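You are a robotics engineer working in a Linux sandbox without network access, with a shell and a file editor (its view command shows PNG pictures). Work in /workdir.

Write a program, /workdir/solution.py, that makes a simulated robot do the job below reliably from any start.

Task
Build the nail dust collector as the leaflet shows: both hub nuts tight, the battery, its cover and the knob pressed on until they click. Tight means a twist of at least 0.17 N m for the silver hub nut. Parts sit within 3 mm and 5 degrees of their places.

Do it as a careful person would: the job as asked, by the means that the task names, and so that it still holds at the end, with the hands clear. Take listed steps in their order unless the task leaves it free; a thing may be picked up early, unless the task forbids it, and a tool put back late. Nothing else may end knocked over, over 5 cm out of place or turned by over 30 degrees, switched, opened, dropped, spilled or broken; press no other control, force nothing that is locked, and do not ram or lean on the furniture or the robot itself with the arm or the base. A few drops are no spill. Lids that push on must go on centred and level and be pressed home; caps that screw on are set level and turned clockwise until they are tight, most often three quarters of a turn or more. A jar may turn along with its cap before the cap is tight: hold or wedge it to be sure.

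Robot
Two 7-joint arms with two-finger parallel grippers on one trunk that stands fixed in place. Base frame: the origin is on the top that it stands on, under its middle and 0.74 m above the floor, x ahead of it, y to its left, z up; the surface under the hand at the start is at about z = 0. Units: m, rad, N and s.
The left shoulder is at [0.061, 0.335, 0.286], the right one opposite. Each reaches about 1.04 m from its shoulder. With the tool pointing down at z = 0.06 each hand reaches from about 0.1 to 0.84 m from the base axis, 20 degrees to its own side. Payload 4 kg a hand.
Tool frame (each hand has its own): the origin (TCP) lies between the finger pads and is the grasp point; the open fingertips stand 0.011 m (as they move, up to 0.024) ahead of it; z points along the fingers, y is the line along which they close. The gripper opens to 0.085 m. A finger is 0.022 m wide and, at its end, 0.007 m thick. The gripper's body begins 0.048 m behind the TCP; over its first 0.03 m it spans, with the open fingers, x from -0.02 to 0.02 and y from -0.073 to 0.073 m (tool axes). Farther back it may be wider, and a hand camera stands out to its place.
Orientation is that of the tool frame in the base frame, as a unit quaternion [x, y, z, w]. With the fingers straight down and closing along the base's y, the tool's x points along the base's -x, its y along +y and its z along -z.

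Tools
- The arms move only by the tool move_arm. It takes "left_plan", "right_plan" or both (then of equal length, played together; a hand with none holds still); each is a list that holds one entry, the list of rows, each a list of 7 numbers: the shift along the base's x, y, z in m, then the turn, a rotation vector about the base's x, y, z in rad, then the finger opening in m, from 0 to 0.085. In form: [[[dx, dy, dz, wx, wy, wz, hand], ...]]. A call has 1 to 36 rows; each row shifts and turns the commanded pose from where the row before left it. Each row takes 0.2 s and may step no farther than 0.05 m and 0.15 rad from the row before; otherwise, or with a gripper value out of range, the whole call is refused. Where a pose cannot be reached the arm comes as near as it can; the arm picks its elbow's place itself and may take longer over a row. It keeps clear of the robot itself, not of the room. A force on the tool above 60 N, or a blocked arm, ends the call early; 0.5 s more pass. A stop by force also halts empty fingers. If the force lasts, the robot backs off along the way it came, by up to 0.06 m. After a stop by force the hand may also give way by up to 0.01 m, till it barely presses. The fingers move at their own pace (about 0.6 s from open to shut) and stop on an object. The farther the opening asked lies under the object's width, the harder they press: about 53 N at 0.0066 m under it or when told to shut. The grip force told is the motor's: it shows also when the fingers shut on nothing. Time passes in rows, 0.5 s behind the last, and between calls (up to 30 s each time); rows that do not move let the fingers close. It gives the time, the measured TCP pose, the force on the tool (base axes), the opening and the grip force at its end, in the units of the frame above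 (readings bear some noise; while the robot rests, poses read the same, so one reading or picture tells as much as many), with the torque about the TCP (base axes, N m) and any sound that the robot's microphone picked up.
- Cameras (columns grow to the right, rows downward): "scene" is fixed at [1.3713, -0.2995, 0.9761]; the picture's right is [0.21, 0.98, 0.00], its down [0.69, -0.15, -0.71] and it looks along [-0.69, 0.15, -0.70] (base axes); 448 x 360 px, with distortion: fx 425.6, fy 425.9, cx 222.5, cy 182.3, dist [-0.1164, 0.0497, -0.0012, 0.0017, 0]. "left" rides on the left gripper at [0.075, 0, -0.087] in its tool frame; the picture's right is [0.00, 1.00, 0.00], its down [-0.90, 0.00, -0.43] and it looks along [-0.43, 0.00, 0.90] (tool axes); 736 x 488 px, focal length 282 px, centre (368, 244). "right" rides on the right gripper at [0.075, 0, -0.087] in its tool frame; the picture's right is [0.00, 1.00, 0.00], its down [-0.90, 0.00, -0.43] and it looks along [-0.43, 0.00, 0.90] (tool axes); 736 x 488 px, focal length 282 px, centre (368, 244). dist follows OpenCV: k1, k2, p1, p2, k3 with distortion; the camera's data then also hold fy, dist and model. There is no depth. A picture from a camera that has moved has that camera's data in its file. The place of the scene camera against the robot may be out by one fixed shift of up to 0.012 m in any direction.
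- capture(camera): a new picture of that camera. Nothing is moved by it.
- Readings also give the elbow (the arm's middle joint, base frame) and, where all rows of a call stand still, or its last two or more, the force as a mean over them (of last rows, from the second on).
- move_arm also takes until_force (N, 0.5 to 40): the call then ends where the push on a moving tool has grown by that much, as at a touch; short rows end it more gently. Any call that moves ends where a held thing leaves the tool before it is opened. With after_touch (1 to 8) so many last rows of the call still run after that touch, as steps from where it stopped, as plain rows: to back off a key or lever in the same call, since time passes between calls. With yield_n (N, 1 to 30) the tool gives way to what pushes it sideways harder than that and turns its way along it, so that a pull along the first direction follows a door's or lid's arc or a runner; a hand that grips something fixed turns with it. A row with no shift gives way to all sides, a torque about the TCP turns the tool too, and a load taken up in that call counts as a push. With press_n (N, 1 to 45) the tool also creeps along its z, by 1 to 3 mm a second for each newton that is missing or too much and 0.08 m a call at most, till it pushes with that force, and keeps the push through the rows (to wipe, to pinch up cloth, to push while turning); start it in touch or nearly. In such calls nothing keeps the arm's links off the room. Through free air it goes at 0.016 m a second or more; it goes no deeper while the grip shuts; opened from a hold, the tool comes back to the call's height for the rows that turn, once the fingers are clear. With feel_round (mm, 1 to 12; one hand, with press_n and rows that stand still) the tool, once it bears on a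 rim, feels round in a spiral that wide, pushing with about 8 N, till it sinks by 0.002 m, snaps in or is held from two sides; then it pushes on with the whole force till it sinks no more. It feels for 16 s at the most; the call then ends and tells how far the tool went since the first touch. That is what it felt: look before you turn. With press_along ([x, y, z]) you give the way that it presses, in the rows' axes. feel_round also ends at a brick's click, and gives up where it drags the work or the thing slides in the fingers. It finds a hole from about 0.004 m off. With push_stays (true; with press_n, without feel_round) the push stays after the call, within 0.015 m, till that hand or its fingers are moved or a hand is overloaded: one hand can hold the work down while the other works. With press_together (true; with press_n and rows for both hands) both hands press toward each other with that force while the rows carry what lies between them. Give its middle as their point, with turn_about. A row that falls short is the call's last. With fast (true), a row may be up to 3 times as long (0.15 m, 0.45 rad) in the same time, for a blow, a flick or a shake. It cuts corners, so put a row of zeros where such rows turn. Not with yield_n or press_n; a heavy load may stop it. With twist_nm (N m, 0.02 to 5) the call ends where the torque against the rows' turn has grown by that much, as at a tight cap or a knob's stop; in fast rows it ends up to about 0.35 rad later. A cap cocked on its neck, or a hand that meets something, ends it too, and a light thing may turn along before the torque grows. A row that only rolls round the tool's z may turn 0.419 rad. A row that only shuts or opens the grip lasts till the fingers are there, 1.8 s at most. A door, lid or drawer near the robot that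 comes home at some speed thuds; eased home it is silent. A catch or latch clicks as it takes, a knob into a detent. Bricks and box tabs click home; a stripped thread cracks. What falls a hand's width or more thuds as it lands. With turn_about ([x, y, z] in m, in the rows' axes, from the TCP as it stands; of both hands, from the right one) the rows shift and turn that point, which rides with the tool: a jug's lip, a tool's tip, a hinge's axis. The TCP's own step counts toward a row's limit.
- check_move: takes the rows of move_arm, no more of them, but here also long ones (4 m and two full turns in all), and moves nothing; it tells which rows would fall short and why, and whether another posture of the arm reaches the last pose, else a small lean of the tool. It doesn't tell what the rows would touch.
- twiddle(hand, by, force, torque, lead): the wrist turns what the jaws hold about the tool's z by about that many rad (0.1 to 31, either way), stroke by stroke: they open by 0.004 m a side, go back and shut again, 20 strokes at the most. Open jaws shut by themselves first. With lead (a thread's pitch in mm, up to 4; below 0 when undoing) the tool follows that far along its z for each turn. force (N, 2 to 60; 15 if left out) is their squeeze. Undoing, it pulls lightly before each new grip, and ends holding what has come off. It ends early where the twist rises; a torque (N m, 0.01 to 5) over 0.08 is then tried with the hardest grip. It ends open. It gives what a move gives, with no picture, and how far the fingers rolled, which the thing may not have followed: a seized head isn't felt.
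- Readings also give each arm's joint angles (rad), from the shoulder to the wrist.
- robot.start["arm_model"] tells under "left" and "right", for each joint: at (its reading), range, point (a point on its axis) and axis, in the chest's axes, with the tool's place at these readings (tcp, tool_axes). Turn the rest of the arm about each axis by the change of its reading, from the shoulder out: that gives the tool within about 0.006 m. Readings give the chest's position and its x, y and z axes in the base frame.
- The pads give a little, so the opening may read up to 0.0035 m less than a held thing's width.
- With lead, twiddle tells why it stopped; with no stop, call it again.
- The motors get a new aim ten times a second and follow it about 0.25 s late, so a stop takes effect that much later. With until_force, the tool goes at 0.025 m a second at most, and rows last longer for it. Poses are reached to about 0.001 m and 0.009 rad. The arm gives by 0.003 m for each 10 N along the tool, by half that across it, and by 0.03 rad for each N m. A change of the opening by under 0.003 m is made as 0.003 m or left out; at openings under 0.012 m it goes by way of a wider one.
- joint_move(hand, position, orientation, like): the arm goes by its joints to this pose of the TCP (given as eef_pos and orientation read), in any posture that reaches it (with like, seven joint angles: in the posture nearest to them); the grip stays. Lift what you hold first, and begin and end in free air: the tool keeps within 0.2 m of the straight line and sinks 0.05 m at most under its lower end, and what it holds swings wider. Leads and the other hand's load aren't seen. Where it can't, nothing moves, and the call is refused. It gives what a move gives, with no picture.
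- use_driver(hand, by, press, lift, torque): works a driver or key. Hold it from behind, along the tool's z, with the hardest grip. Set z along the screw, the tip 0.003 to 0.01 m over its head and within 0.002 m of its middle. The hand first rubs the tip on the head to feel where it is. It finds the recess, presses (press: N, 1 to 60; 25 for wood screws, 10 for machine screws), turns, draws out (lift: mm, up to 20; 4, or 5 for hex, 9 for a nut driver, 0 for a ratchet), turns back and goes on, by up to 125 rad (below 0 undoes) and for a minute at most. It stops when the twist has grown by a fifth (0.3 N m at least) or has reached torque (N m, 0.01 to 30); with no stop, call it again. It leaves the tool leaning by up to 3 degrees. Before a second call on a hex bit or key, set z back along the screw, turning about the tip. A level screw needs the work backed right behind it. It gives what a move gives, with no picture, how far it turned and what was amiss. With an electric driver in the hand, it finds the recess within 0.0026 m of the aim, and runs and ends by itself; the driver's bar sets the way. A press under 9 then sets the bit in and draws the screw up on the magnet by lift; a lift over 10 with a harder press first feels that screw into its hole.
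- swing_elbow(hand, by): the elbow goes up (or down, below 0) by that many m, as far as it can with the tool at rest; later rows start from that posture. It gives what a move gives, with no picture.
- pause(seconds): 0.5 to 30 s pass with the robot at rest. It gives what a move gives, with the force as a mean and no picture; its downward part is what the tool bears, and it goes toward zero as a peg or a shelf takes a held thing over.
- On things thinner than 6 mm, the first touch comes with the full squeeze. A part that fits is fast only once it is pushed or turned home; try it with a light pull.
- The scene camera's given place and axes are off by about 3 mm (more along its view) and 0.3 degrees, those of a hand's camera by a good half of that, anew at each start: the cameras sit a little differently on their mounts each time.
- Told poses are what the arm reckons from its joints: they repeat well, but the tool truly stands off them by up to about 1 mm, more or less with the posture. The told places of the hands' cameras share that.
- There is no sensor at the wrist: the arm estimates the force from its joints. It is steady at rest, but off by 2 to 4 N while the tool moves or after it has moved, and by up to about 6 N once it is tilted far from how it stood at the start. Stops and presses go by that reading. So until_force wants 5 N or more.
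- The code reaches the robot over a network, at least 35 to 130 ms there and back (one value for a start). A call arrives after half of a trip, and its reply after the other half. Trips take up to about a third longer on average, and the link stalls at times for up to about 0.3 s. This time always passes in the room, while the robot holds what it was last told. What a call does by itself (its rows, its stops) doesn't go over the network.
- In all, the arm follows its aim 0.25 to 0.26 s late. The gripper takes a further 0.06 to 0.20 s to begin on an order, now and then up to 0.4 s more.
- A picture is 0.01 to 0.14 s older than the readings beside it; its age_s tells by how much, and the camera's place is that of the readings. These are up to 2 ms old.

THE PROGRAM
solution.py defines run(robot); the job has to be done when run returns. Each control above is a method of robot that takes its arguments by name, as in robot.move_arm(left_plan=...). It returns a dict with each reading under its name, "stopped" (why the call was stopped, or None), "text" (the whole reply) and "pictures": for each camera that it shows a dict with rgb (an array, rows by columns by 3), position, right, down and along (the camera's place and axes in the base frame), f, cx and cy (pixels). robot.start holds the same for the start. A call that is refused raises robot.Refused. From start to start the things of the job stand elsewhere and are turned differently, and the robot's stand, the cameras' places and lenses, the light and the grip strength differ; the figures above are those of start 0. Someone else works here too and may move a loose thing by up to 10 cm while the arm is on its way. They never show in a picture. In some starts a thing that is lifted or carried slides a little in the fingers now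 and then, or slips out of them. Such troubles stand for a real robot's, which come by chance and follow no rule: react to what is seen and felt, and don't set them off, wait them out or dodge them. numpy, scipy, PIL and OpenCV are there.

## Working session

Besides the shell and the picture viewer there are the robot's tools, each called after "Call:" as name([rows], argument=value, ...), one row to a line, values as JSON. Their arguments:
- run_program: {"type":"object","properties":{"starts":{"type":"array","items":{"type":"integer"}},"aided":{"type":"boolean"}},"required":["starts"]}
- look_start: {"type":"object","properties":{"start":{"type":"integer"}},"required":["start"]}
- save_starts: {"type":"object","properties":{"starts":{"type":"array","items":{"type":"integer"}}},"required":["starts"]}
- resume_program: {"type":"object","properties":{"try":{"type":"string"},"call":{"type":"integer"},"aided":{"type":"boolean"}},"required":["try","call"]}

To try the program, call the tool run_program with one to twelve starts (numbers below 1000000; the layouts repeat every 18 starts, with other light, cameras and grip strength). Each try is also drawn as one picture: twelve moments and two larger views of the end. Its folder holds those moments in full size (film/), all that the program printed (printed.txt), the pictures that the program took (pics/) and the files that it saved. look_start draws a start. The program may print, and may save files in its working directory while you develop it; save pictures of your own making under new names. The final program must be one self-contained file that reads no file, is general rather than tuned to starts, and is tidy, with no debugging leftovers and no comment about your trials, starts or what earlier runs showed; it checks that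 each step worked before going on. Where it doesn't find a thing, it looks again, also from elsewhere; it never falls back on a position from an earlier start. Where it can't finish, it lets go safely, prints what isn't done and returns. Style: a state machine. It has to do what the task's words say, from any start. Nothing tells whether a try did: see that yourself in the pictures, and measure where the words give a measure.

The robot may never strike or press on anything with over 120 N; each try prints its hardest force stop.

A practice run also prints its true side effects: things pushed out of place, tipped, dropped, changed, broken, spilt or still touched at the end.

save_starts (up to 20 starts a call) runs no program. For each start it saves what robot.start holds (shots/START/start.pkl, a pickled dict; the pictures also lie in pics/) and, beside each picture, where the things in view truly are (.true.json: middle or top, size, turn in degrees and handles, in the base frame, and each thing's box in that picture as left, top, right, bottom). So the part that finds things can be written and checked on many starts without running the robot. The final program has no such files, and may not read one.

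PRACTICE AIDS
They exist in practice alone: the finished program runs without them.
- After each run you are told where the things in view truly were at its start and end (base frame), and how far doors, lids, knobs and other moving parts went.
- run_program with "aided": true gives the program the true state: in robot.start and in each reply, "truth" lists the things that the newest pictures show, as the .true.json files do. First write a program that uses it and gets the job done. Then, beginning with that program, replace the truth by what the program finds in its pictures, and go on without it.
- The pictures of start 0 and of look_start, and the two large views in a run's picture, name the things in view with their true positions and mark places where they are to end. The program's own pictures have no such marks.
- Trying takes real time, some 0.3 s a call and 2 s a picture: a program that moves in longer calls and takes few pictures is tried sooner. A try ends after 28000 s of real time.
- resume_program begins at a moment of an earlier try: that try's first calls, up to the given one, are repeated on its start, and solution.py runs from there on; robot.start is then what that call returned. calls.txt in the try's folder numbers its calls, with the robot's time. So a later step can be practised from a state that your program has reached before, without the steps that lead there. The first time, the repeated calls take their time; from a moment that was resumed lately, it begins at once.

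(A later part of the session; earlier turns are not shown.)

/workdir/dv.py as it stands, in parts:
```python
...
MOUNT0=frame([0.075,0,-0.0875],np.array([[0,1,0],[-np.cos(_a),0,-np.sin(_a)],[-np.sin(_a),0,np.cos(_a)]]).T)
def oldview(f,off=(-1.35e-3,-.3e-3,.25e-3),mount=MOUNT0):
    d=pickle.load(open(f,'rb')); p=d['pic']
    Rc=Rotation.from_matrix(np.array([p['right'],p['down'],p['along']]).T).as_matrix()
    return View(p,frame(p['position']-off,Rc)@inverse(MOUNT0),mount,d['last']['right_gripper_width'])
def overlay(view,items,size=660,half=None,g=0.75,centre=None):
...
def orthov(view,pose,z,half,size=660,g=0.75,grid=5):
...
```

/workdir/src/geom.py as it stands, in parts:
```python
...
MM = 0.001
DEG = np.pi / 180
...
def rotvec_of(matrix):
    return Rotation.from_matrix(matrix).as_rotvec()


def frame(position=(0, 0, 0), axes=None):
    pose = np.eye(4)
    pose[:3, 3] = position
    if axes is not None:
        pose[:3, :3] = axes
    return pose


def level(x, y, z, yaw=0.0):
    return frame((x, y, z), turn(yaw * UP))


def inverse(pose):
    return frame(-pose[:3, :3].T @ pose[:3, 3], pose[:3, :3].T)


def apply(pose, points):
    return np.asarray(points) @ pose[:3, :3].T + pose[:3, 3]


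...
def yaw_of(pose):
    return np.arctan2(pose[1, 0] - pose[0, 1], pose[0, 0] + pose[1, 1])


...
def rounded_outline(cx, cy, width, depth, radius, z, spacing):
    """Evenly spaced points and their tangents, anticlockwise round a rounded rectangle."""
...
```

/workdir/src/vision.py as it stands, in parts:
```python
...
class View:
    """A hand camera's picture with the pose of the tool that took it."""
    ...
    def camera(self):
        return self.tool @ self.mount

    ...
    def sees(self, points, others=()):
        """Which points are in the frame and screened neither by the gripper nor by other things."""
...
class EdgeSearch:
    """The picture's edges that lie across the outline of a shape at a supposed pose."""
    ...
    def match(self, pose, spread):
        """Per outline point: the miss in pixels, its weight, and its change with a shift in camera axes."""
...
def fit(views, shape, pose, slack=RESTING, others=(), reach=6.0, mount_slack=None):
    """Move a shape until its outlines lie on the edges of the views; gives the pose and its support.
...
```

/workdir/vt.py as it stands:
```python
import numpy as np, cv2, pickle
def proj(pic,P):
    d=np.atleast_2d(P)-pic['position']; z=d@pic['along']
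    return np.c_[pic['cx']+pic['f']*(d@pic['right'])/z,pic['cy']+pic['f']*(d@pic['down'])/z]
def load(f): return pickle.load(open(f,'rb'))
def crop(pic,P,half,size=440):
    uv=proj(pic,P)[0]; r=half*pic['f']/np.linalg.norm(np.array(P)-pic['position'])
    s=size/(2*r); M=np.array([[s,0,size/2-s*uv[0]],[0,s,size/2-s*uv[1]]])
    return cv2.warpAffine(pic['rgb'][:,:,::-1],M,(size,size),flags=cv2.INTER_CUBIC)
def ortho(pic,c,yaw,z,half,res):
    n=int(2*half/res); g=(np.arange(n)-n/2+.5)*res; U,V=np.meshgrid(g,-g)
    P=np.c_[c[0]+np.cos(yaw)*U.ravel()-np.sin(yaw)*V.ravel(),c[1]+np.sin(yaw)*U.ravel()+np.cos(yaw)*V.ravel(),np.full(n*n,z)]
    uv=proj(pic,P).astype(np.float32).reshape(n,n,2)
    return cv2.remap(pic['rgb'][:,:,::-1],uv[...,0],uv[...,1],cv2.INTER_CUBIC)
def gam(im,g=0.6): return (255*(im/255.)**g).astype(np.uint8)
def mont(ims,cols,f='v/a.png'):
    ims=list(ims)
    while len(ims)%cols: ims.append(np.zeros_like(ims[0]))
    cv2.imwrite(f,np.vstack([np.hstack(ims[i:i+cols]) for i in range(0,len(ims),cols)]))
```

Call:
run_program(starts=[9], aided=true)

```text
start 9: the program ran to its end; ended at 314 s after 313 calls; force stops 0; side effects: none; picture: runs/007_start9/film.png
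truly, at the start (base frame, m): dust collector base middle [0.383, -0.075, 0.029], turned 136.0 degrees; fan motor middle [0.373, 0.181, 0.037], turned 142.0 degrees; fan impeller middle [0.315, 0.098, 0.018], turned 136.0 degrees; pleated dust filter middle [0.231, 0.012, 0.021], turned 136.0 degrees; fan motor middle [0.316, 0.236, 0.037], turned 127.0 degrees; fan impeller middle [0.193, 0.199, 0.018], turned -77.0 degrees; pleated dust filter middle [0.153, 0.087, 0.021], turned 136.0 degrees; fan shroud middle [0.51, -0.267, 0.046], turned 136.0 degrees; steel grille middle [0.658, -0.11, 0.018], turned 136.0 degrees; wrist rest middle [0.586, -0.185, 0.048], turned 136.0 degrees; silver hub nut middle [0.529, -0.025, 0.014], turned 136.0 degrees; silver hub nut middle [0.486, 0.017, 0.014], turned 136.0 degrees; orange battery pack middle [0.556, 0.025, 0.02], turned 136.0 degrees; battery cover middle [0.474, 0.105, 0.015], turned 136.0 degrees; speed knob middle [0.43, 0.067, 0.016], turned 136.0 degrees; dust collector leaflet middle [0.3, -0.324, 0.133], turned 136.0 degrees
truly, at the end (base frame, m): dust collector base middle [0.383, -0.075, 0.029], turned 136.0 degrees; fan motor middle [0.373, 0.181, 0.037], turned 142.0 degrees; fan impeller middle [0.315, 0.098, 0.018], turned 136.0 degrees; pleated dust filter middle [0.231, 0.012, 0.021], turned 136.0 degrees; fan motor middle [0.316, 0.236, 0.037], turned 127.0 degrees; pleated dust filter middle [0.153, 0.087, 0.021], turned 136.0 degrees; fan shroud middle [0.51, -0.267, 0.046], turned 136.0 degrees; steel grille middle [0.658, -0.11, 0.018], turned 136.0 degrees; wrist rest middle [0.586, -0.185, 0.048], turned 136.0 degrees; silver hub nut middle [0.529, -0.025, 0.014], turned 136.0 degrees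; silver hub nut middle [0.486, 0.017, 0.014], turned 136.0 degrees; orange battery pack middle [0.556, 0.025, 0.02], turned 136.0 degrees; battery cover middle [0.474, 0.105, 0.015], turned 136.0 degrees; speed knob middle [0.43, 0.067, 0.016], turned 136.0 degrees; dust collector board middle [0.426, -0.031, 0.004], turned 136.0 degrees; scrap tray middle [0.064, 0.17, 0.012], turned 135.0 degrees
.682, 0.908, 1.751, -0.623, 1.023, -1.909] t 270.8
right go [ 0.38 -0.07  0.13] err mm [-1.8 -1.1 -1.2] ang [0. 0. 0.] F [1.4, -0.4, -1.6] w 0.0 q [0.4, 0.499, -0.367, 1.885, 0.236, 0.801, 1.487] t 279.5
right go [ 0.38 -0.07  0.13] err mm [ 0.2 -0.1 -0.3] ang None F [0.9, 0.1, -2.0] w 0.0 q [0.398, 0.501, -0.367, 1.878, 0.234, 0.806, 1.487] t 280.3
right go [ 0.38 -0.07  0.06] err mm [-0.6  0.8  0.1] ang None F [-0.7, -1.1, -0.6] w 0.0 q [0.445, 0.63, -0.312, 1.944, 0.307, 0.616, 1.421] t 281.2
touch base [0.3835, -0.0746, 0.0612] [-0.3, -1.0, -1.0] None
touch base [0.3833, -0.0746, 0.0603] [-0.2, -1.0, -1.1] None
touch base [0.3832, -0.0747, 0.0591] [0.0, -0.6, -0.5] None
touch base [0.3834, -0.0745, 0.0583] [0.4, -0.3, -0.9] None
touch base [0.3836, -0.0742, 0.0581] [0.5, 0.1, 1.2] None
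touch base [0.3836, -0.0742, 0.0581] [1.0, 0.6, 1.4] None
touch base [0.3835, -0.0743, 0.0581] [1.4, 1.1, 3.8] None
touch base [0.3836, -0.0743, 0.058] [-0.6, 0.8, 6.4] None
touch base [0.3836, -0.0742, 0.058] [-1.1, 0.6, 8.6] None
touch base [0.3836, -0.0742, 0.058] [-1.6, 0.1, 10.8] None
touch base [0.3836, -0.0742, 0.058] [-2.2, -0.2, 13.3] None
touch base [0.3836, -0.0742, 0.0579] [-2.6, -0.5, 15.5] None
right go [ 0.38 -0.07  0.13] err mm [-1.1 -0.8 -7.8] ang None F [-0.2, 0.1, -2.0] w 0.0 q [0.41, 0.51, -0.353, 1.892, 0.234, 0.78, 1.485] t 296.2
right go [0.42 0.14 0.13] err mm [-0.1  0.2 -0.2] ang None F [-0.5, -0.1, -2.0] w 0.0 q [0.757, 0.862, -0.328, 1.152, 0.265, 1.171, 1.292] t 297.9
right go [0.42 0.14 0.04] err mm [0.5 0.3 0.4] ang None F [0.9, -0.1, -1.0] w 0.0 q [0.771, 0.97, -0.283, 1.236, 0.276, 0.974, 1.281] t 299.1
touch board [0.4237, 0.143, 0.0401] [0.7, -0.3, -1.3] None
touch board [0.4236, 0.143, 0.0393] [0.5, -0.3, -1.3] None
touch board [0.4236, 0.1431, 0.038] [0.5, -0.3, -0.6] None
touch board [0.4234, 0.1429, 0.0369] [0.8, -0.5, -0.7] None
touch board [0.4236, 0.1431, 0.0358] [0.9, -0.7, -0.6] None
touch board [0.4237, 0.1431, 0.0347] [1.3, -1.0, -0.3] None
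touch board [0.4238, 0.1427, 0.0339] [1.3, -0.6, 0.1] None
touch board [0.4235, 0.143, 0.0328] [1.1, -0.5, 0.1] None
touch board [0.4236, 0.1431, 0.0323] [1.4, -0.4, 1.0] None
touch board [0.4236, 0.1432, 0.0323] [0.9, -1.1, 2.8] None
touch board [0.4236, 0.1432, 0.0323] [0.4, -1.7, 4.3] None
touch board [0.4236, 0.1432, 0.0323] [0.0, -2.2, 6.1] None
right go [0.42 0.14 0.13] err mm [ 0.8 -0.4 -3.7] ang None F [-0.2, 0.4, -2.4] w 0.0 q [0.759, 0.86, -0.314, 1.166, 0.253, 1.15, 1.3] t 314.1
```

```bash
cd /workdir; grep -E "touch|STOP" runs/007_start9/printed.txt
```

```text
touch base [0.3835, -0.0746, 0.0612] [-0.3, -1.0, -1.0] None
touch base [0.3833, -0.0746, 0.0603] [-0.2, -1.0, -1.1] None
touch base [0.3832, -0.0747, 0.0591] [0.0, -0.6, -0.5] None
touch base [0.3834, -0.0745, 0.0583] [0.4, -0.3, -0.9] None
touch base [0.3836, -0.0742, 0.0581] [0.5, 0.1, 1.2] None
touch base [0.3836, -0.0742, 0.0581] [1.0, 0.6, 1.4] None
touch base [0.3835, -0.0743, 0.0581] [1.4, 1.1, 3.8] None
touch base [0.3836, -0.0743, 0.058] [-0.6, 0.8, 6.4] None
touch base [0.3836, -0.0742, 0.058] [-1.1, 0.6, 8.6] None
touch base [0.3836, -0.0742, 0.058] [-1.6, 0.1, 10.8] None
touch base [0.3836, -0.0742, 0.058] [-2.2, -0.2, 13.3] None
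touch base [0.3836, -0.0742, 0.0579] [-2.6, -0.5, 15.5] None
touch board [0.4237, 0.143, 0.0401] [0.7, -0.3, -1.3] None
touch board [0.4236, 0.143, 0.0393] [0.5, -0.3, -1.3] None
touch board [0.4236, 0.1431, 0.038] [0.5, -0.3, -0.6] None
touch board [0.4234, 0.1429, 0.0369] [0.8, -0.5, -0.7] None
touch board [0.4236, 0.1431, 0.0358] [0.9, -0.7, -0.6] None
touch board [0.4237, 0.1431, 0.0347] [1.3, -1.0, -0.3] None
touch board [0.4238, 0.1427, 0.0339] [1.3, -0.6, 0.1] None
touch board [0.4235, 0.143, 0.0328] [1.1, -0.5, 0.1] None
touch board [0.4236, 0.1431, 0.0323] [1.4, -0.4, 1.0] None
touch board [0.4236, 0.1432, 0.0323] [0.9, -1.1, 2.8] None
touch board [0.4236, 0.1432, 0.0323] [0.4, -1.7, 4.3] None
touch board [0.4236, 0.1432, 0.0323] [0.0, -2.2, 6.1] None
```

```bash
cd /workdir; cat >> dv.py <<'EOF'
def newview(f,mount=MOUNT0,h='right'):
    d=pickle.load(open(f,'rb')); l=d['last']
    return View(d['pic'],frame(l[h+'_eef_pos'],Rotation.from_quat(l[h+'_orientation']).as_matrix()),mount,l[h+'_gripper_width'])
class S_: pass
def mk(outl,blocks,h,sp=2):
    s=S_(); P=[rounded_outline(*np.array(o[:6],float)*MM,sp*MM) for o in outl]
    s.points=np.vstack([p[0] for p in P]); s.tangents=np.vstack([p[1] for p in P]); s.weights=np.ones(len(s.points))
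    s.ids=np.concatenate([np.full(len(p[0]),i) for i,p in enumerate(P)])
    s.blocks=np.array(blocks,float).reshape(-1,7)*MM; s.height=h*MM; s.outl=outl; return s
def refine(views,poses,shape,free,spread=0.6):
    """per outline: solve cx,cy,w,d,z"""
    out=[]
    S=[EdgeSearch(v,shape,p,(),3) for v,p in zip(views,poses)]
    for j,o in enumerate(shape.outl):
        A=[];b=[];W=[]
        for s,p in zip(S,poses):
            if not len(s.points): continue
            miss,w,slope,local=s.match(p,spread); m=shape.ids[s.index]==j
            own=(slope@(s.view.camera[:3,:3].T@p[:3,:3]))[m]*MM; q=s.points[m]/MM-(o[0],o[1],0)
            if o[2]==o[3]==2*o[4]:
                A.append(np.c_[own[:,:2],(own[:,:2]*q[:,:2]).sum(1)/o[2],0*q[:,0],own[:,2]])
            else: A.append(np.c_[own[:,:2],own[:,0]*np.sign(q[:,0])/2,own[:,1]*np.sign(q[:,1])/2,own[:,2]])
            b.append(miss[m]);W.append(w[m])
        A=np.vstack(A);b=np.concatenate(b);W=np.concatenate(W)
        f=np.array([c in free[j] for c in 'xywdz']); A=A*f
        d=np.linalg.solve(A.T@(A*W[:,None])+np.eye(5),A.T@(W*b))
        n=list(o); circ=o[2]==o[3]==2*o[4]
        n[0]+=d[0];n[1]+=d[1];n[2]+=d[2];n[3]+=d[3];n[5]+=d[4]
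        if circ: n[3]=n[2];n[4]=n[2]/2
        out.append((tuple(n),W.mean() if len(W) else 0,len(W)))
    return out
EOF
cat > t.py <<'EOF'
exec(open('dv.py').read())
outl=[(0,0,200,196,12,24.5),(-45,5,35.4,35.4,3,26),(45,5,35.4,35.4,3,26),(-40,-72,67.4,33.4,3,26),(-45,5,33,33,2,24.8),(45,5,33,33,2,24.8),(-40,-72,65,31,2,24.8),(0,0,197,193,10.5,26)]
blocks=[(0,0,200,196,12,0,20)]
V=[newview(f'runs/007_start9/base_{k}.pkl') for k in range(16)]
T=level(.383,-.075,.008,136*DEG)
base=mk(outl[:4],blocks,26)
P,s=fit(V,base,T,mount_slack=np.r_[[3*MM]*3,[.5*DEG]*3]); print(P[:3,3]*1000,yaw_of(P)/DEG,s)
d=inverse(MOUNT0)@V[0].mount; print(V[0].mount[:3,3]*1000,rotvec_of(d[:3,:3])/DEG)
FREE=np.r_[[2*MM]*3,[.1*DEG]*2,1*DEG]
for it in range(6):
    base=mk(outl,blocks,26)
    Ps=[fit([v],base,P,FREE,reach=2)[0] for v in V]
    o=refine(V,Ps,base,['wd','xywd','xywd','xywd','xywd','xywd','xywd','wd'])
    outl=[a[0] for a in o]
for a in o: print(np.array(a[0]),a[1:])
for p in Ps: print((p[:3,3]-P[:3,3])*1000,(yaw_of(p)-yaw_of(P))/DEG)
pickle.dump((V[0].mount,P,Ps),open('v/cal9.pkl','wb'))
mont([overlay(V[k],[(base,Ps[k])]) for k in (0,2,5,11)],2)
EOF
python3 t.py
```

```text
[383.61 -75.04   8.  ] 136.0863574563894 0.7699922472985351
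[ 76.87  -2.22 -90.31] [ 0.08  0.04 -0.12]
[  0.     0.   199.55 195.62  12.    24.5 ] (np.float64(0.8229923518079487), 3857)
[-44.57   5.04  35.17  35.26   3.    26.  ] (np.float64(0.6247044347558535), 970)
[44.95  4.96 34.23 35.18  3.   26.  ] (np.float64(0.6293993380486183), 930)
[-40.09 -72.38  67.17  32.45   3.    26.  ] (np.float64(0.6716747210875185), 1187)
[-44.45   4.95  32.97  32.87   2.    24.8 ] (np.float64(0.7483640479073492), 916)
[44.39  4.94 32.89 32.81  2.   24.8 ] (np.float64(0.7553053200798603), 907)
[-40.02 -71.86  64.76  30.91   2.    24.8 ] (np.float64(0.7931517092336978), 1166)
[  0.    0.  197.8 193.9  10.5  26. ] (np.float64(0.7384610022551843), 3828)
[-0.36  0.12  0.59] -0.011360708114656662
[-0.1   0.24  0.21] -0.04926399464337355
[-0.16 -0.05  0.42] -0.033770075270136264
[ 0.23 -0.23  0.15] 0.05473662981379019
[ 0.36 -0.12  0.73] -0.07201119645699348
[0.24 0.19 0.49] 0.06477541984960103
[-0.09  0.46  0.48] 0.012708632921521659
[-0.29 -0.04  0.47] 0.01188049950764252
[0.2  0.03 0.49] -0.02516411234895747
[-0.   -0.21  0.41] 0.08162704128094429
[ 0.11 -0.    0.27] -0.03167358043766511
[-0.35  0.    0.19] -0.07304417412439868
[-0.08 -0.22  0.79] 0.05758337085652452
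[-0.12 -0.08  0.34] -0.021304755812933285
[-0.11 -0.49  0.29] 0.018031018000157707
[-0.04  0.22  0.36] -0.021525147988154275
```

View /workdir/v/a.png

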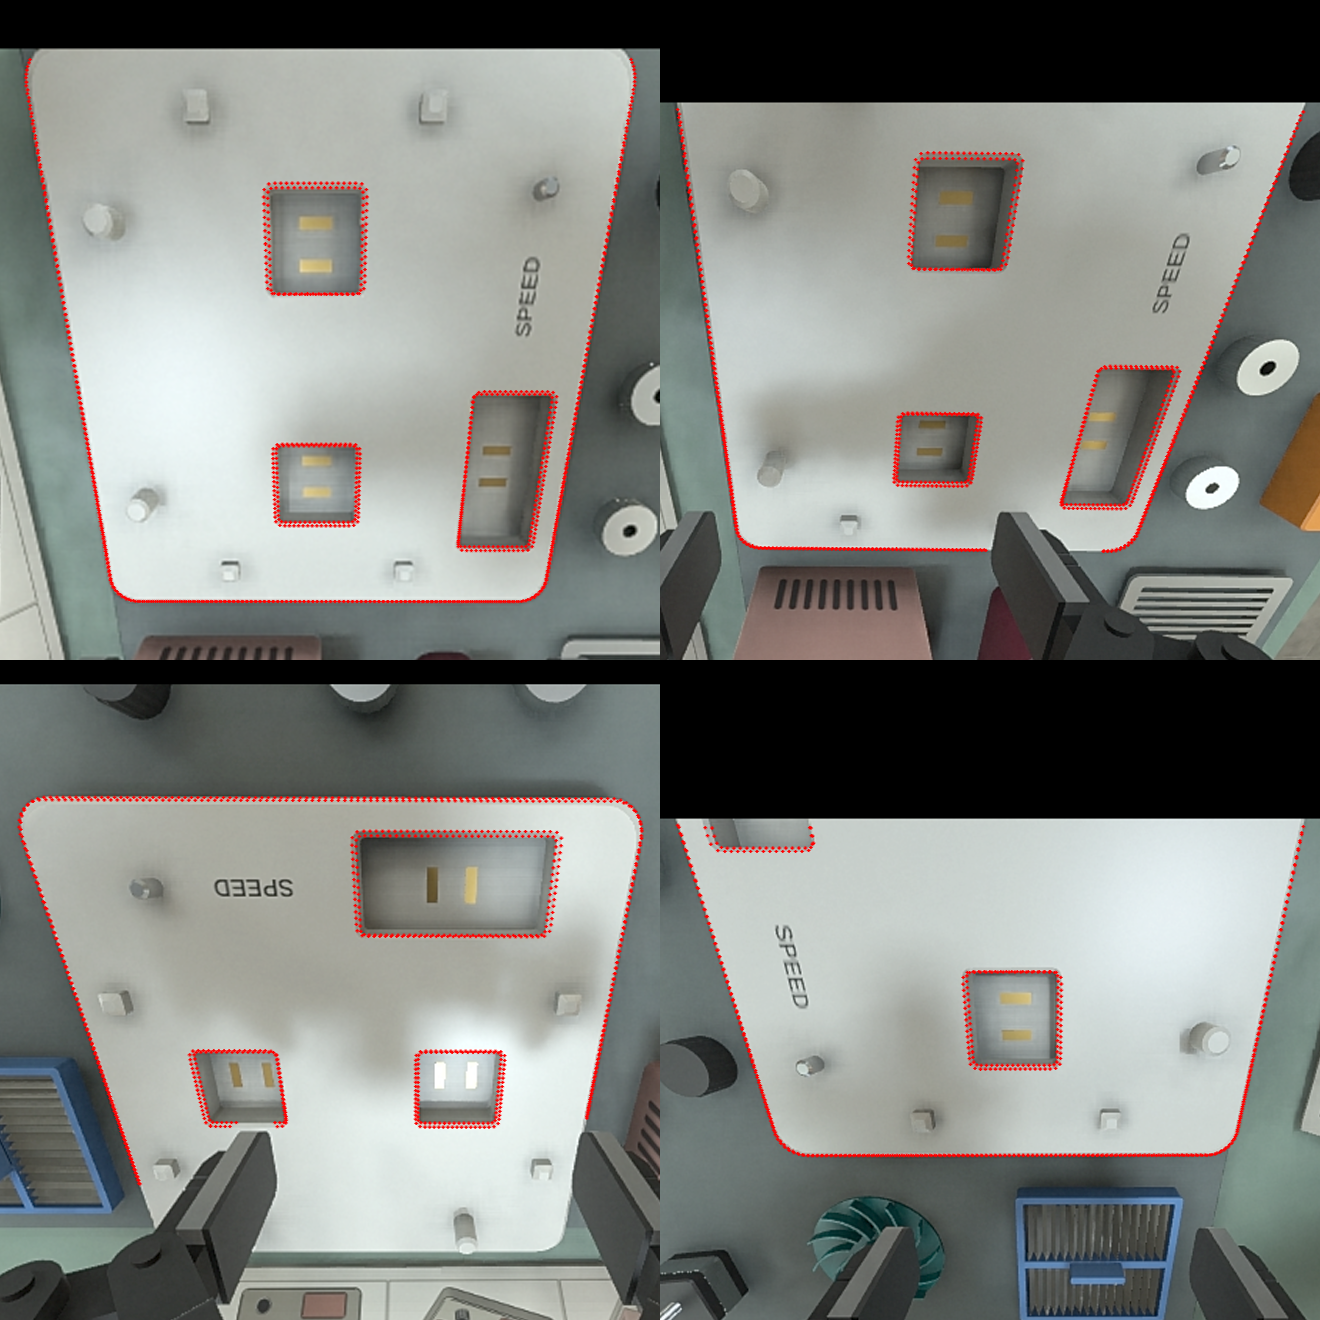

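```bash
cd /workdir; cat > t.py <<'EOF'
exec(open('dv.py').read())
ims=[]
for s in (0,1,2,3,9,12):
    for h in ('left','right'):
        im=gam(cv2.imread(f'shots/{s}/pics/000_{h}.png'),0.6)
        a=np.hstack([im[270:360,220:275],im[270:360,461:516]]); a=cv2.resize(a,None,fx=3,fy=3,interpolation=cv2.INTER_CUBIC)
        for y in (42,): cv2.line(a,(0,y),(330,y),(0,0,255))
        for x in (135,195): cv2.line(a,(x,0),(x,270),(0,0,255))
        ims.append(a)
mont(ims,4)
outl=[(0,0,200,196,12,24.5),(-44.5,5,35.2,35.2,3,26),(44.5,5,35.2,35.2,3,26),(-40,-72,67.2,33.2,3,26),(-44.5,5,32.8,32.8,2,24.8),(44.5,5,32.8,32.8,2,24.8),(-40,-72,64.8,30.8,2,24.8)]
base=mk(outl,[(0,0,200,196,12,0,20)],26)
for V,T in (([newview(f'runs/007_start9/base_{k}.pkl') for k in range(16)],level(.383,-.075,.008,136*DEG)),([oldview(f'runs/005_start1/base_{k}.pkl') for k in range(3)]+[oldview('runs/004_start1/base_0.pkl')],level(.512,-.12,.008,2*DEG))):
    P,s=fit(V,base,T,mount_slack=np.r_[[3*MM]*3,[.5*DEG]*3],reach=10); print(P[:3,3]*1000,yaw_of(P)/DEG,s)
    d=inverse(MOUNT0)@V[0].mount; print(V[0].mount[:3,3]*1000,rotvec_of(d[:3,:3])/DEG)
for k in range(0,16,2):
    d=pickle.load(open(f'runs/007_start9/base_{k}.pkl','rb')); p=d['pic']; v=newview(f'runs/007_start9/base_{k}.pkl')
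    Rc=np.array([p['right'],p['down'],p['along']]).T
    print((p['position']-v.camera[:3,3])*1000, rotvec_of(Rc@v.camera[:3,:3].T)*1000)
EOF
python3 t.py
```

```text
[383.62 -75.04   8.  ] 136.06204443253358 0.7981676008734995
[ 76.92  -2.12 -90.19] [ 0.06  0.02 -0.1 ]
[ 512.59 -119.95    8.  ] 1.6671389152639793 0.7537823014240326
[ 76.02   0.3  -88.88] [-0.24 -0.13  0.07]
[-1.16  0.42  0.26] [-0.21 -1.99  0.84]
[-1.44  0.18  0.25] [0.52 0.08 1.15]
[-0.75  0.55  0.08] [0.49 1.21 0.74]
[-0.83  0.2   0.32] [1.47 0.43 0.02]
[-0.74  0.78  0.31] [-1.53  0.58  0.83]
[-0.9   0.36  0.29] [-0.73 -0.42  0.92]
[-0.94  0.52  0.17] [-1.11  1.11 -0.47]
[-0.96  0.63  0.37] [-0.41 -0.    0.34]
```

View /workdir/v/a.png

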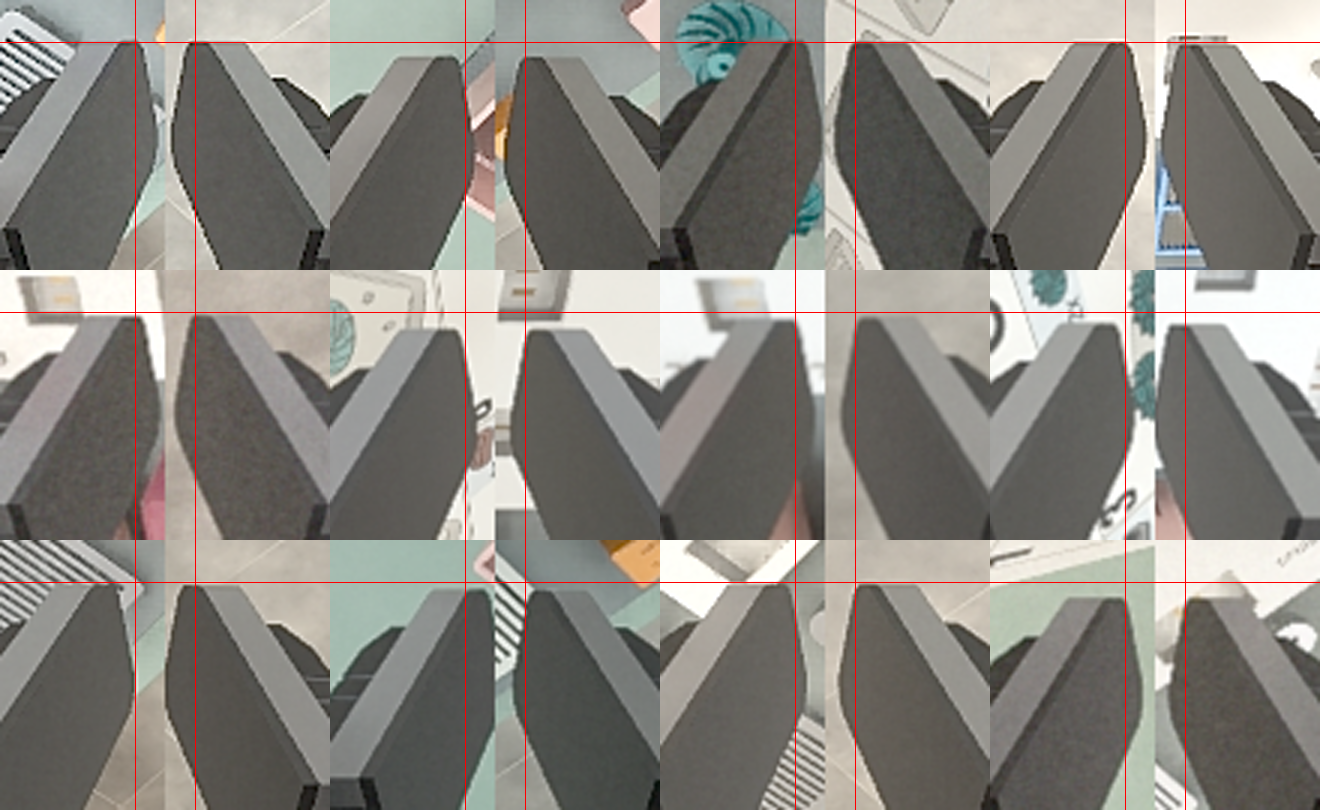

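```bash
cd /workdir; cat > t.py <<'EOF'
exec(open('dv.py').read())
outl=[(0,0,200,196,12,24.8),(-44.5,5,35.2,35.2,3,26),(44.5,5,35.2,35.2,3,26),(-40,-72,67.2,33.2,3,26),(-44.5,5,32.8,32.8,2,24.8),(44.5,5,32.8,32.8,2,24.8),(-40,-72,64.8,30.8,2,24.8)]
base=mk(outl,[(0,0,200,196,12,0,20)],26)
T=level(.383,-.075,.008,136*DEG)
FREE=np.r_[[2*MM]*3,[.1*DEG]*2,1*DEG]
for V in ([oldview(f'runs/007_start9/base_{k}.pkl',(-.95e-3,.45e-3,.27e-3)) for k in range(16)],[newview(f'runs/007_start9/base_{k}.pkl') for k in range(16)]):
    P,s=fit(V,base,T,mount_slack=np.r_[[3*MM]*3,[.5*DEG]*3],reach=10); print(P[:3,3]*1000,yaw_of(P)/DEG,s)
    d=inverse(MOUNT0)@V[0].mount; print(V[0].mount[:3,3]*1000,rotvec_of(d[:3,:3])/DEG)
    Ps=[fit([v],base,P,FREE,reach=2)[0] for v in V]
    print(np.array([np.r_[(p[:3,3]-P[:3,3])*1000,(yaw_of(p)-yaw_of(P))/DEG] for p in Ps]).T)
pickle.dump((V[0].mount,P,Ps),open('v/cal9.pkl','wb'))
def avg(x,y,z,half,size=330):
    ims=[]
    for v,p in zip(V,Ps):
        if v.sees(apply(p,np.array([[x+a,y+b,z] for a in(-6,6) for b in (-6,6)])*MM)).all(): ims.append(orthov(v,p@level(x*MM,y*MM,0),z*MM,half*MM,size,1.0,2).astype(float))
    im=np.mean(ims,0); return np.clip((im-im.mean())*2.5+150,0,255).astype(np.uint8)
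mont([avg(60,-72,z,10) for z in (26,34,36,38)]+[avg(50,76,z,10) for z in (26,40,42)]+[avg(-50,76,42,10)]+[avg(83,44,z,10) for z in (26,30,32,34)]+[avg(-83,-34,z,10) for z in (26,30,32,34)],4)
EOF
python3 t.py
```

```text
[383.56 -75.1    8.  ] 136.06242252302172 0.7800330019270818
[ 76.98  -2.1  -90.3 ] [ 0.01  0.01 -0.08]
[[ 0.36 -0.02 -0.18  0.04  0.19 -0.11 -0.    0.01  0.14  0.01  0.06 -0.33 -0.03  0.1  -0.   -0.02]
 [-0.05 -0.08 -0.06 -0.2  -0.08  0.14  0.08  0.06  0.15  0.1  -0.3  -0.16 -0.01  0.16  0.13 -0.03]
 [-0.2   0.11  0.    0.05 -0.24  0.24 -0.06  0.18 -0.2   0.28 -0.02 -0.27 -0.27 -0.04 -0.08  0.07]
 [ 0.05  0.    0.03  0.05 -0.04 -0.04 -0.03 -0.02 -0.01 -0.    0.01 -0.07  0.    0.05 -0.01  0.04]]
[383.64 -75.03   8.  ] 136.06275483103303 0.7808440566243361
[ 76.95  -2.15 -90.41] [ 0.05  0.02 -0.1 ]
[[-0.18  0.01  0.15  0.15  0.3   0.   -0.06 -0.2   0.17 -0.04 -0.04 -0.19  0.09  0.12 -0.11 -0.07]
 [ 0.02 -0.02  0.04 -0.15 -0.22  0.11  0.11  0.07  0.1   0.09 -0.15 -0.08  0.01 -0.02 -0.15  0.07]
 [-0.17 -0.06  0.1  -0.15  0.03  0.21  0.08  0.15 -0.12  0.22  0.07 -0.22 -0.03  0.06 -0.08  0.05]
 [ 0.02 -0.02 -0.02  0.02 -0.07  0.05 -0.01 -0.02 -0.03  0.06 -0.01 -0.08  0.05  0.01 -0.01 -0.02]]
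```

View /workdir/v/a.png

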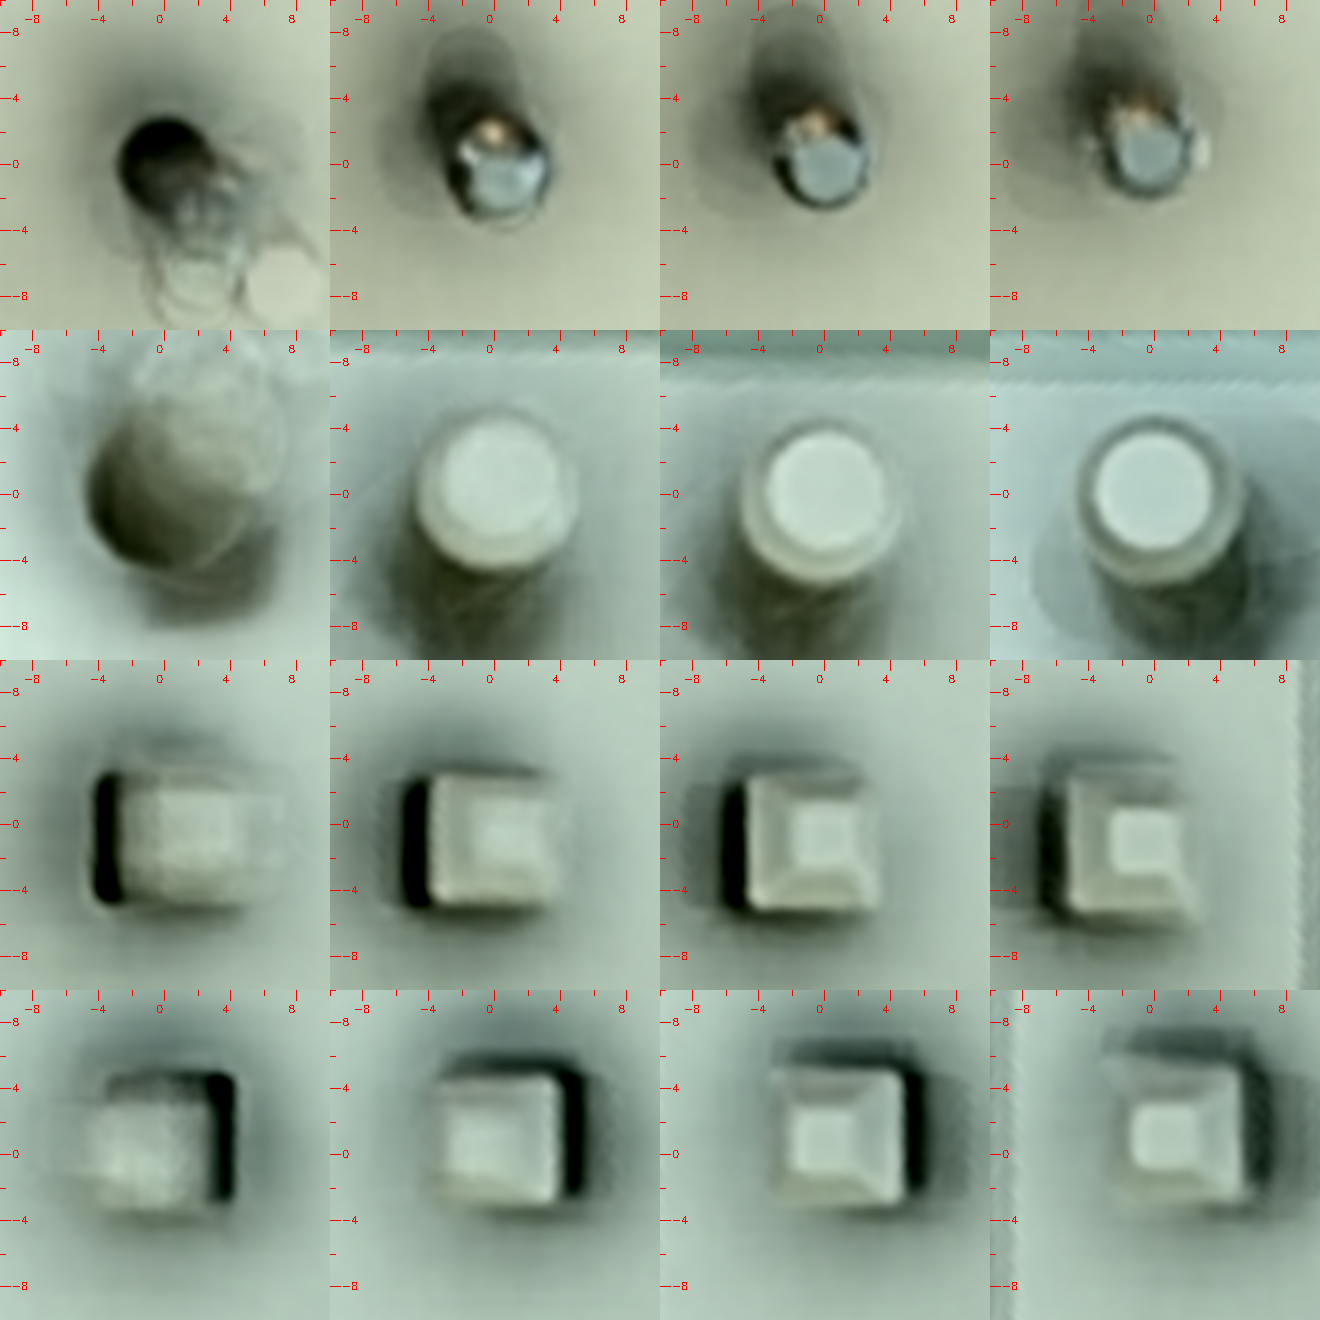

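```bash
cd /workdir; cat > t.py <<'EOF'
exec(open('dv.py').read())
M,_,_=pickle.load(open('v/cal9.pkl','rb'))
G={'motor':((.373,.181,142),[(0,0,32,32,4,25),(0,0,30,30,3,26),(0,0,4,4,2,57),(0,0,32,32,4,0)],[(0,0,32,32,4,0,25),(0,0,6,6,3,26,56)],['wdz','wdz','wz','wd']),
'imp':((.315,.098,0),[(0,0,70,70,35,2),(0,0,20,20,10,20),(0,0,6.5,6.5,3.25,20)],[(0,0,20,20,10,0,19.5)],['wz','wz','wz']),
'filt':((.231,.012,136),[(0,0,83,83,3,10),(-19.5,0,35,75,0,10),(19.5,0,35,75,0,10),(0,0,4,30,0,25),(0,0,83,83,3,0)],[(0,0,83,83,3,0,10),(0,0,4,30,0,10,25)],['wdz','xwdz','xwdz','wdz','wd']),
'knob':((.43,.067,0),[(0,0,23,23,11.5,16),(0,0,23.5,23.5,11.75,0)],[(0,0,23,23,11.5,0,16)],['wz','w']),
'nut':((.486,.017,0),[(0,0,24,24,12,12),(0,0,6.5,6.5,3.25,12),(0,0,24.5,24.5,12.25,0)],[(0,0,24,24,12,0,12)],['wz','wz','w']),
'cover':((.474,.105,136),[(0,0,72,38,5,13),(0,0,70,36,4,14),(0,0,72,38,5,0)],[(0,0,72,38,5,0,13)],['wdz','wdz','wd']),
'bat':((.556,.025,136),[(0,0,64,30,3,23),(0,0,62,28,2,24),(0,0,64,30,3,0)],[(0,0,64,30,3,0,23)],['wdz','wdz','wd']),
'grille':((.658,-.11,136),[(0,0,182,93,6,6),(0,0,4,30,0,20)],[],['wdz','wdz']),
'rest':((.586,-.185,136),[(0,0,160,34,15,74),(0,0,148,22,10,80),(0,0,160,34,10,0)],[(0,0,160,34,15,0,74)],['wdz','wdz','wd']),
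'shroud':((.51,-.267,136),[(0,0,182,93,5,75),(0,0,174,85,1,75),(0,0,4,85,0,70),(0,0,182,93,5,0)],[(0,44.5,182,4,0,0,75),(0,-44.5,182,4,0,0,75),(89,0,4,93,0,0,75),(-89,0,4,93,0,0,75)],['wdz','wdz','wz','wd'])}
import sys
ims=[]
for n in sys.argv[1:]:
    (x,y,a),outl,blocks,free=G[n]
    V=[newview(f'runs/007_start9/{n}_{k}.pkl',M) for k in range(4)]
    P=level(x,y,.008,a*DEG)
    for sp in (1.5,1.5,1,1,.6,.6):
        sh=mk(outl,blocks,outl[0][5],1.5)
        P,s=fit(V,sh,P,reach=4)
        o=refine(V,[P]*4,sh,free,sp); outl=[a[0] for a in o]
    print(n,P[:3,3]*1000,yaw_of(P)/DEG,s)
    for a in o: print('   ',np.array(a[0]),np.round(a[1],2),a[2])
    ims+=[overlay(V[k],[(mk(outl,blocks,0,3),P)],440) for k in range(3)]
mont(ims,3)
EOF
python3 t.py filt knob nut cover bat >/tmp/o; cat /tmp/o; cp v/a.png v/b.png;  python3 t.py motor imp grille rest shroud; python3 -c "
import cv2
for n in 'ab':
  a=cv2.imread(f'v/{n}.png'); cv2.imwrite(f'v/{n}.png',cv2.resize(a,None,fx=.75,fy=.75,interpolation=cv2.INTER_AREA))"
```

```text
filt [231.31  12.04   8.04] 136.0739414295984 0.9228447745586691
    [ 0.    0.   83.22 83.23  3.   12.39] 0.81 864
    [-20.     0.    35.83  75.91   0.    12.43] 0.81 556
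    [20.    0.   35.83 75.89  0.   12.43] 0.81 557
    [ 0.    0.    3.94 27.19  0.   24.93] 0.8 168
    [ 0.    0.   82.5  82.75  3.    0.  ] 0.77 106
knob [430.5   67.28   8.  ] 5.92866174547264 0.8543668419293825
    [ 0.    0.   22.16 22.16 11.08 16.34] 0.75 192
    [ 0.    0.   23.76 23.76 11.88  0.  ] 0.79 107
nut [485.84  16.5    8.  ] 2.638666298700461 0.8517937466660412
    [ 0.    0.   24.26 24.26 12.13 12.32] 0.83 208
    [ 0.    0.    6.37  6.37  3.18 12.27] 0.83 64
    [ 0.    0.   24.05 24.05 12.02  0.  ] 0.53 108
cover [473.58 104.69   7.99] 135.89812457416298 0.9205985815554474
    [ 0.    0.   71.63 37.64  5.   12.21] 0.83 122
    [ 0.    0.   71.2  36.96  4.   12.31] 0.8 8
    [ 0.    0.   71.24 37.52  5.    0.  ] 0.77 82
bat [556.44  24.99   8.01] 136.03450542050658 0.9019008268018394
    [ 0.    0.   64.14 30.07  3.   23.43] 0.8 488
    [ 0.    0.   64.03 30.03  2.   23.43] 0.79 488
    [ 0.    0.   63.48 29.03  3.    0.  ] 0 0
motor [373.31 180.85   8.01] 142.18673571849882 0.7315546660905495
    [ 0.    0.   32.09 32.13  4.   25.26] 0.7 302
    [ 0.    0.   31.78 31.56  3.   25.82] 0.68 302
    [ 0.    0.    4.04  4.04  2.02 57.48] 0.72 64
    [ 0.    0.   31.39 31.46  4.    0.  ] 0 0
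imp [314.69  98.46   8.  ] 18.244889280960486 0.7840835247758791
    [ 0.    0.   72.11 72.11 36.05  2.2 ] 0.7 608
    [ 0.    0.   19.84 19.84  9.92 19.92] 0.79 160
    [ 0.    0.    6.39  6.39  3.2  20.44] 0.83 64
grille [ 658.49 -109.9     8.01] 136.02067211485308 0.9103350732156407
    [  0.     0.   182.29  93.29   6.     8.73] 0.81 1440
    [ 0.    0.    4.83 30.61  0.   21.35] 0.71 184
rest [ 585.83 -185.32    8.  ] 135.98680064583755 0.6768652438305969
    [  0.     0.   159.47  33.1   15.    74.65] 0.54 844
    [  0.     0.   145.85  20.1   10.    80.54] 0.73 736
    [  0.     0.   158.06  33.53  10.     0.  ] 0.7 216
shroud [ 510.02 -266.61    7.99] 135.9943181993455 0.9050248318340947
    [  0.     0.   182.21  93.24   5.    75.54] 0.81 919
    [  0.     0.   174.07  85.02   1.    74.29] 0.77 1034
    [ 0.    0.    3.91 85.    0.   67.01] 0.79 470
    [  0.     0.   181.99  92.69   5.     0.  ] 0.82 234
```

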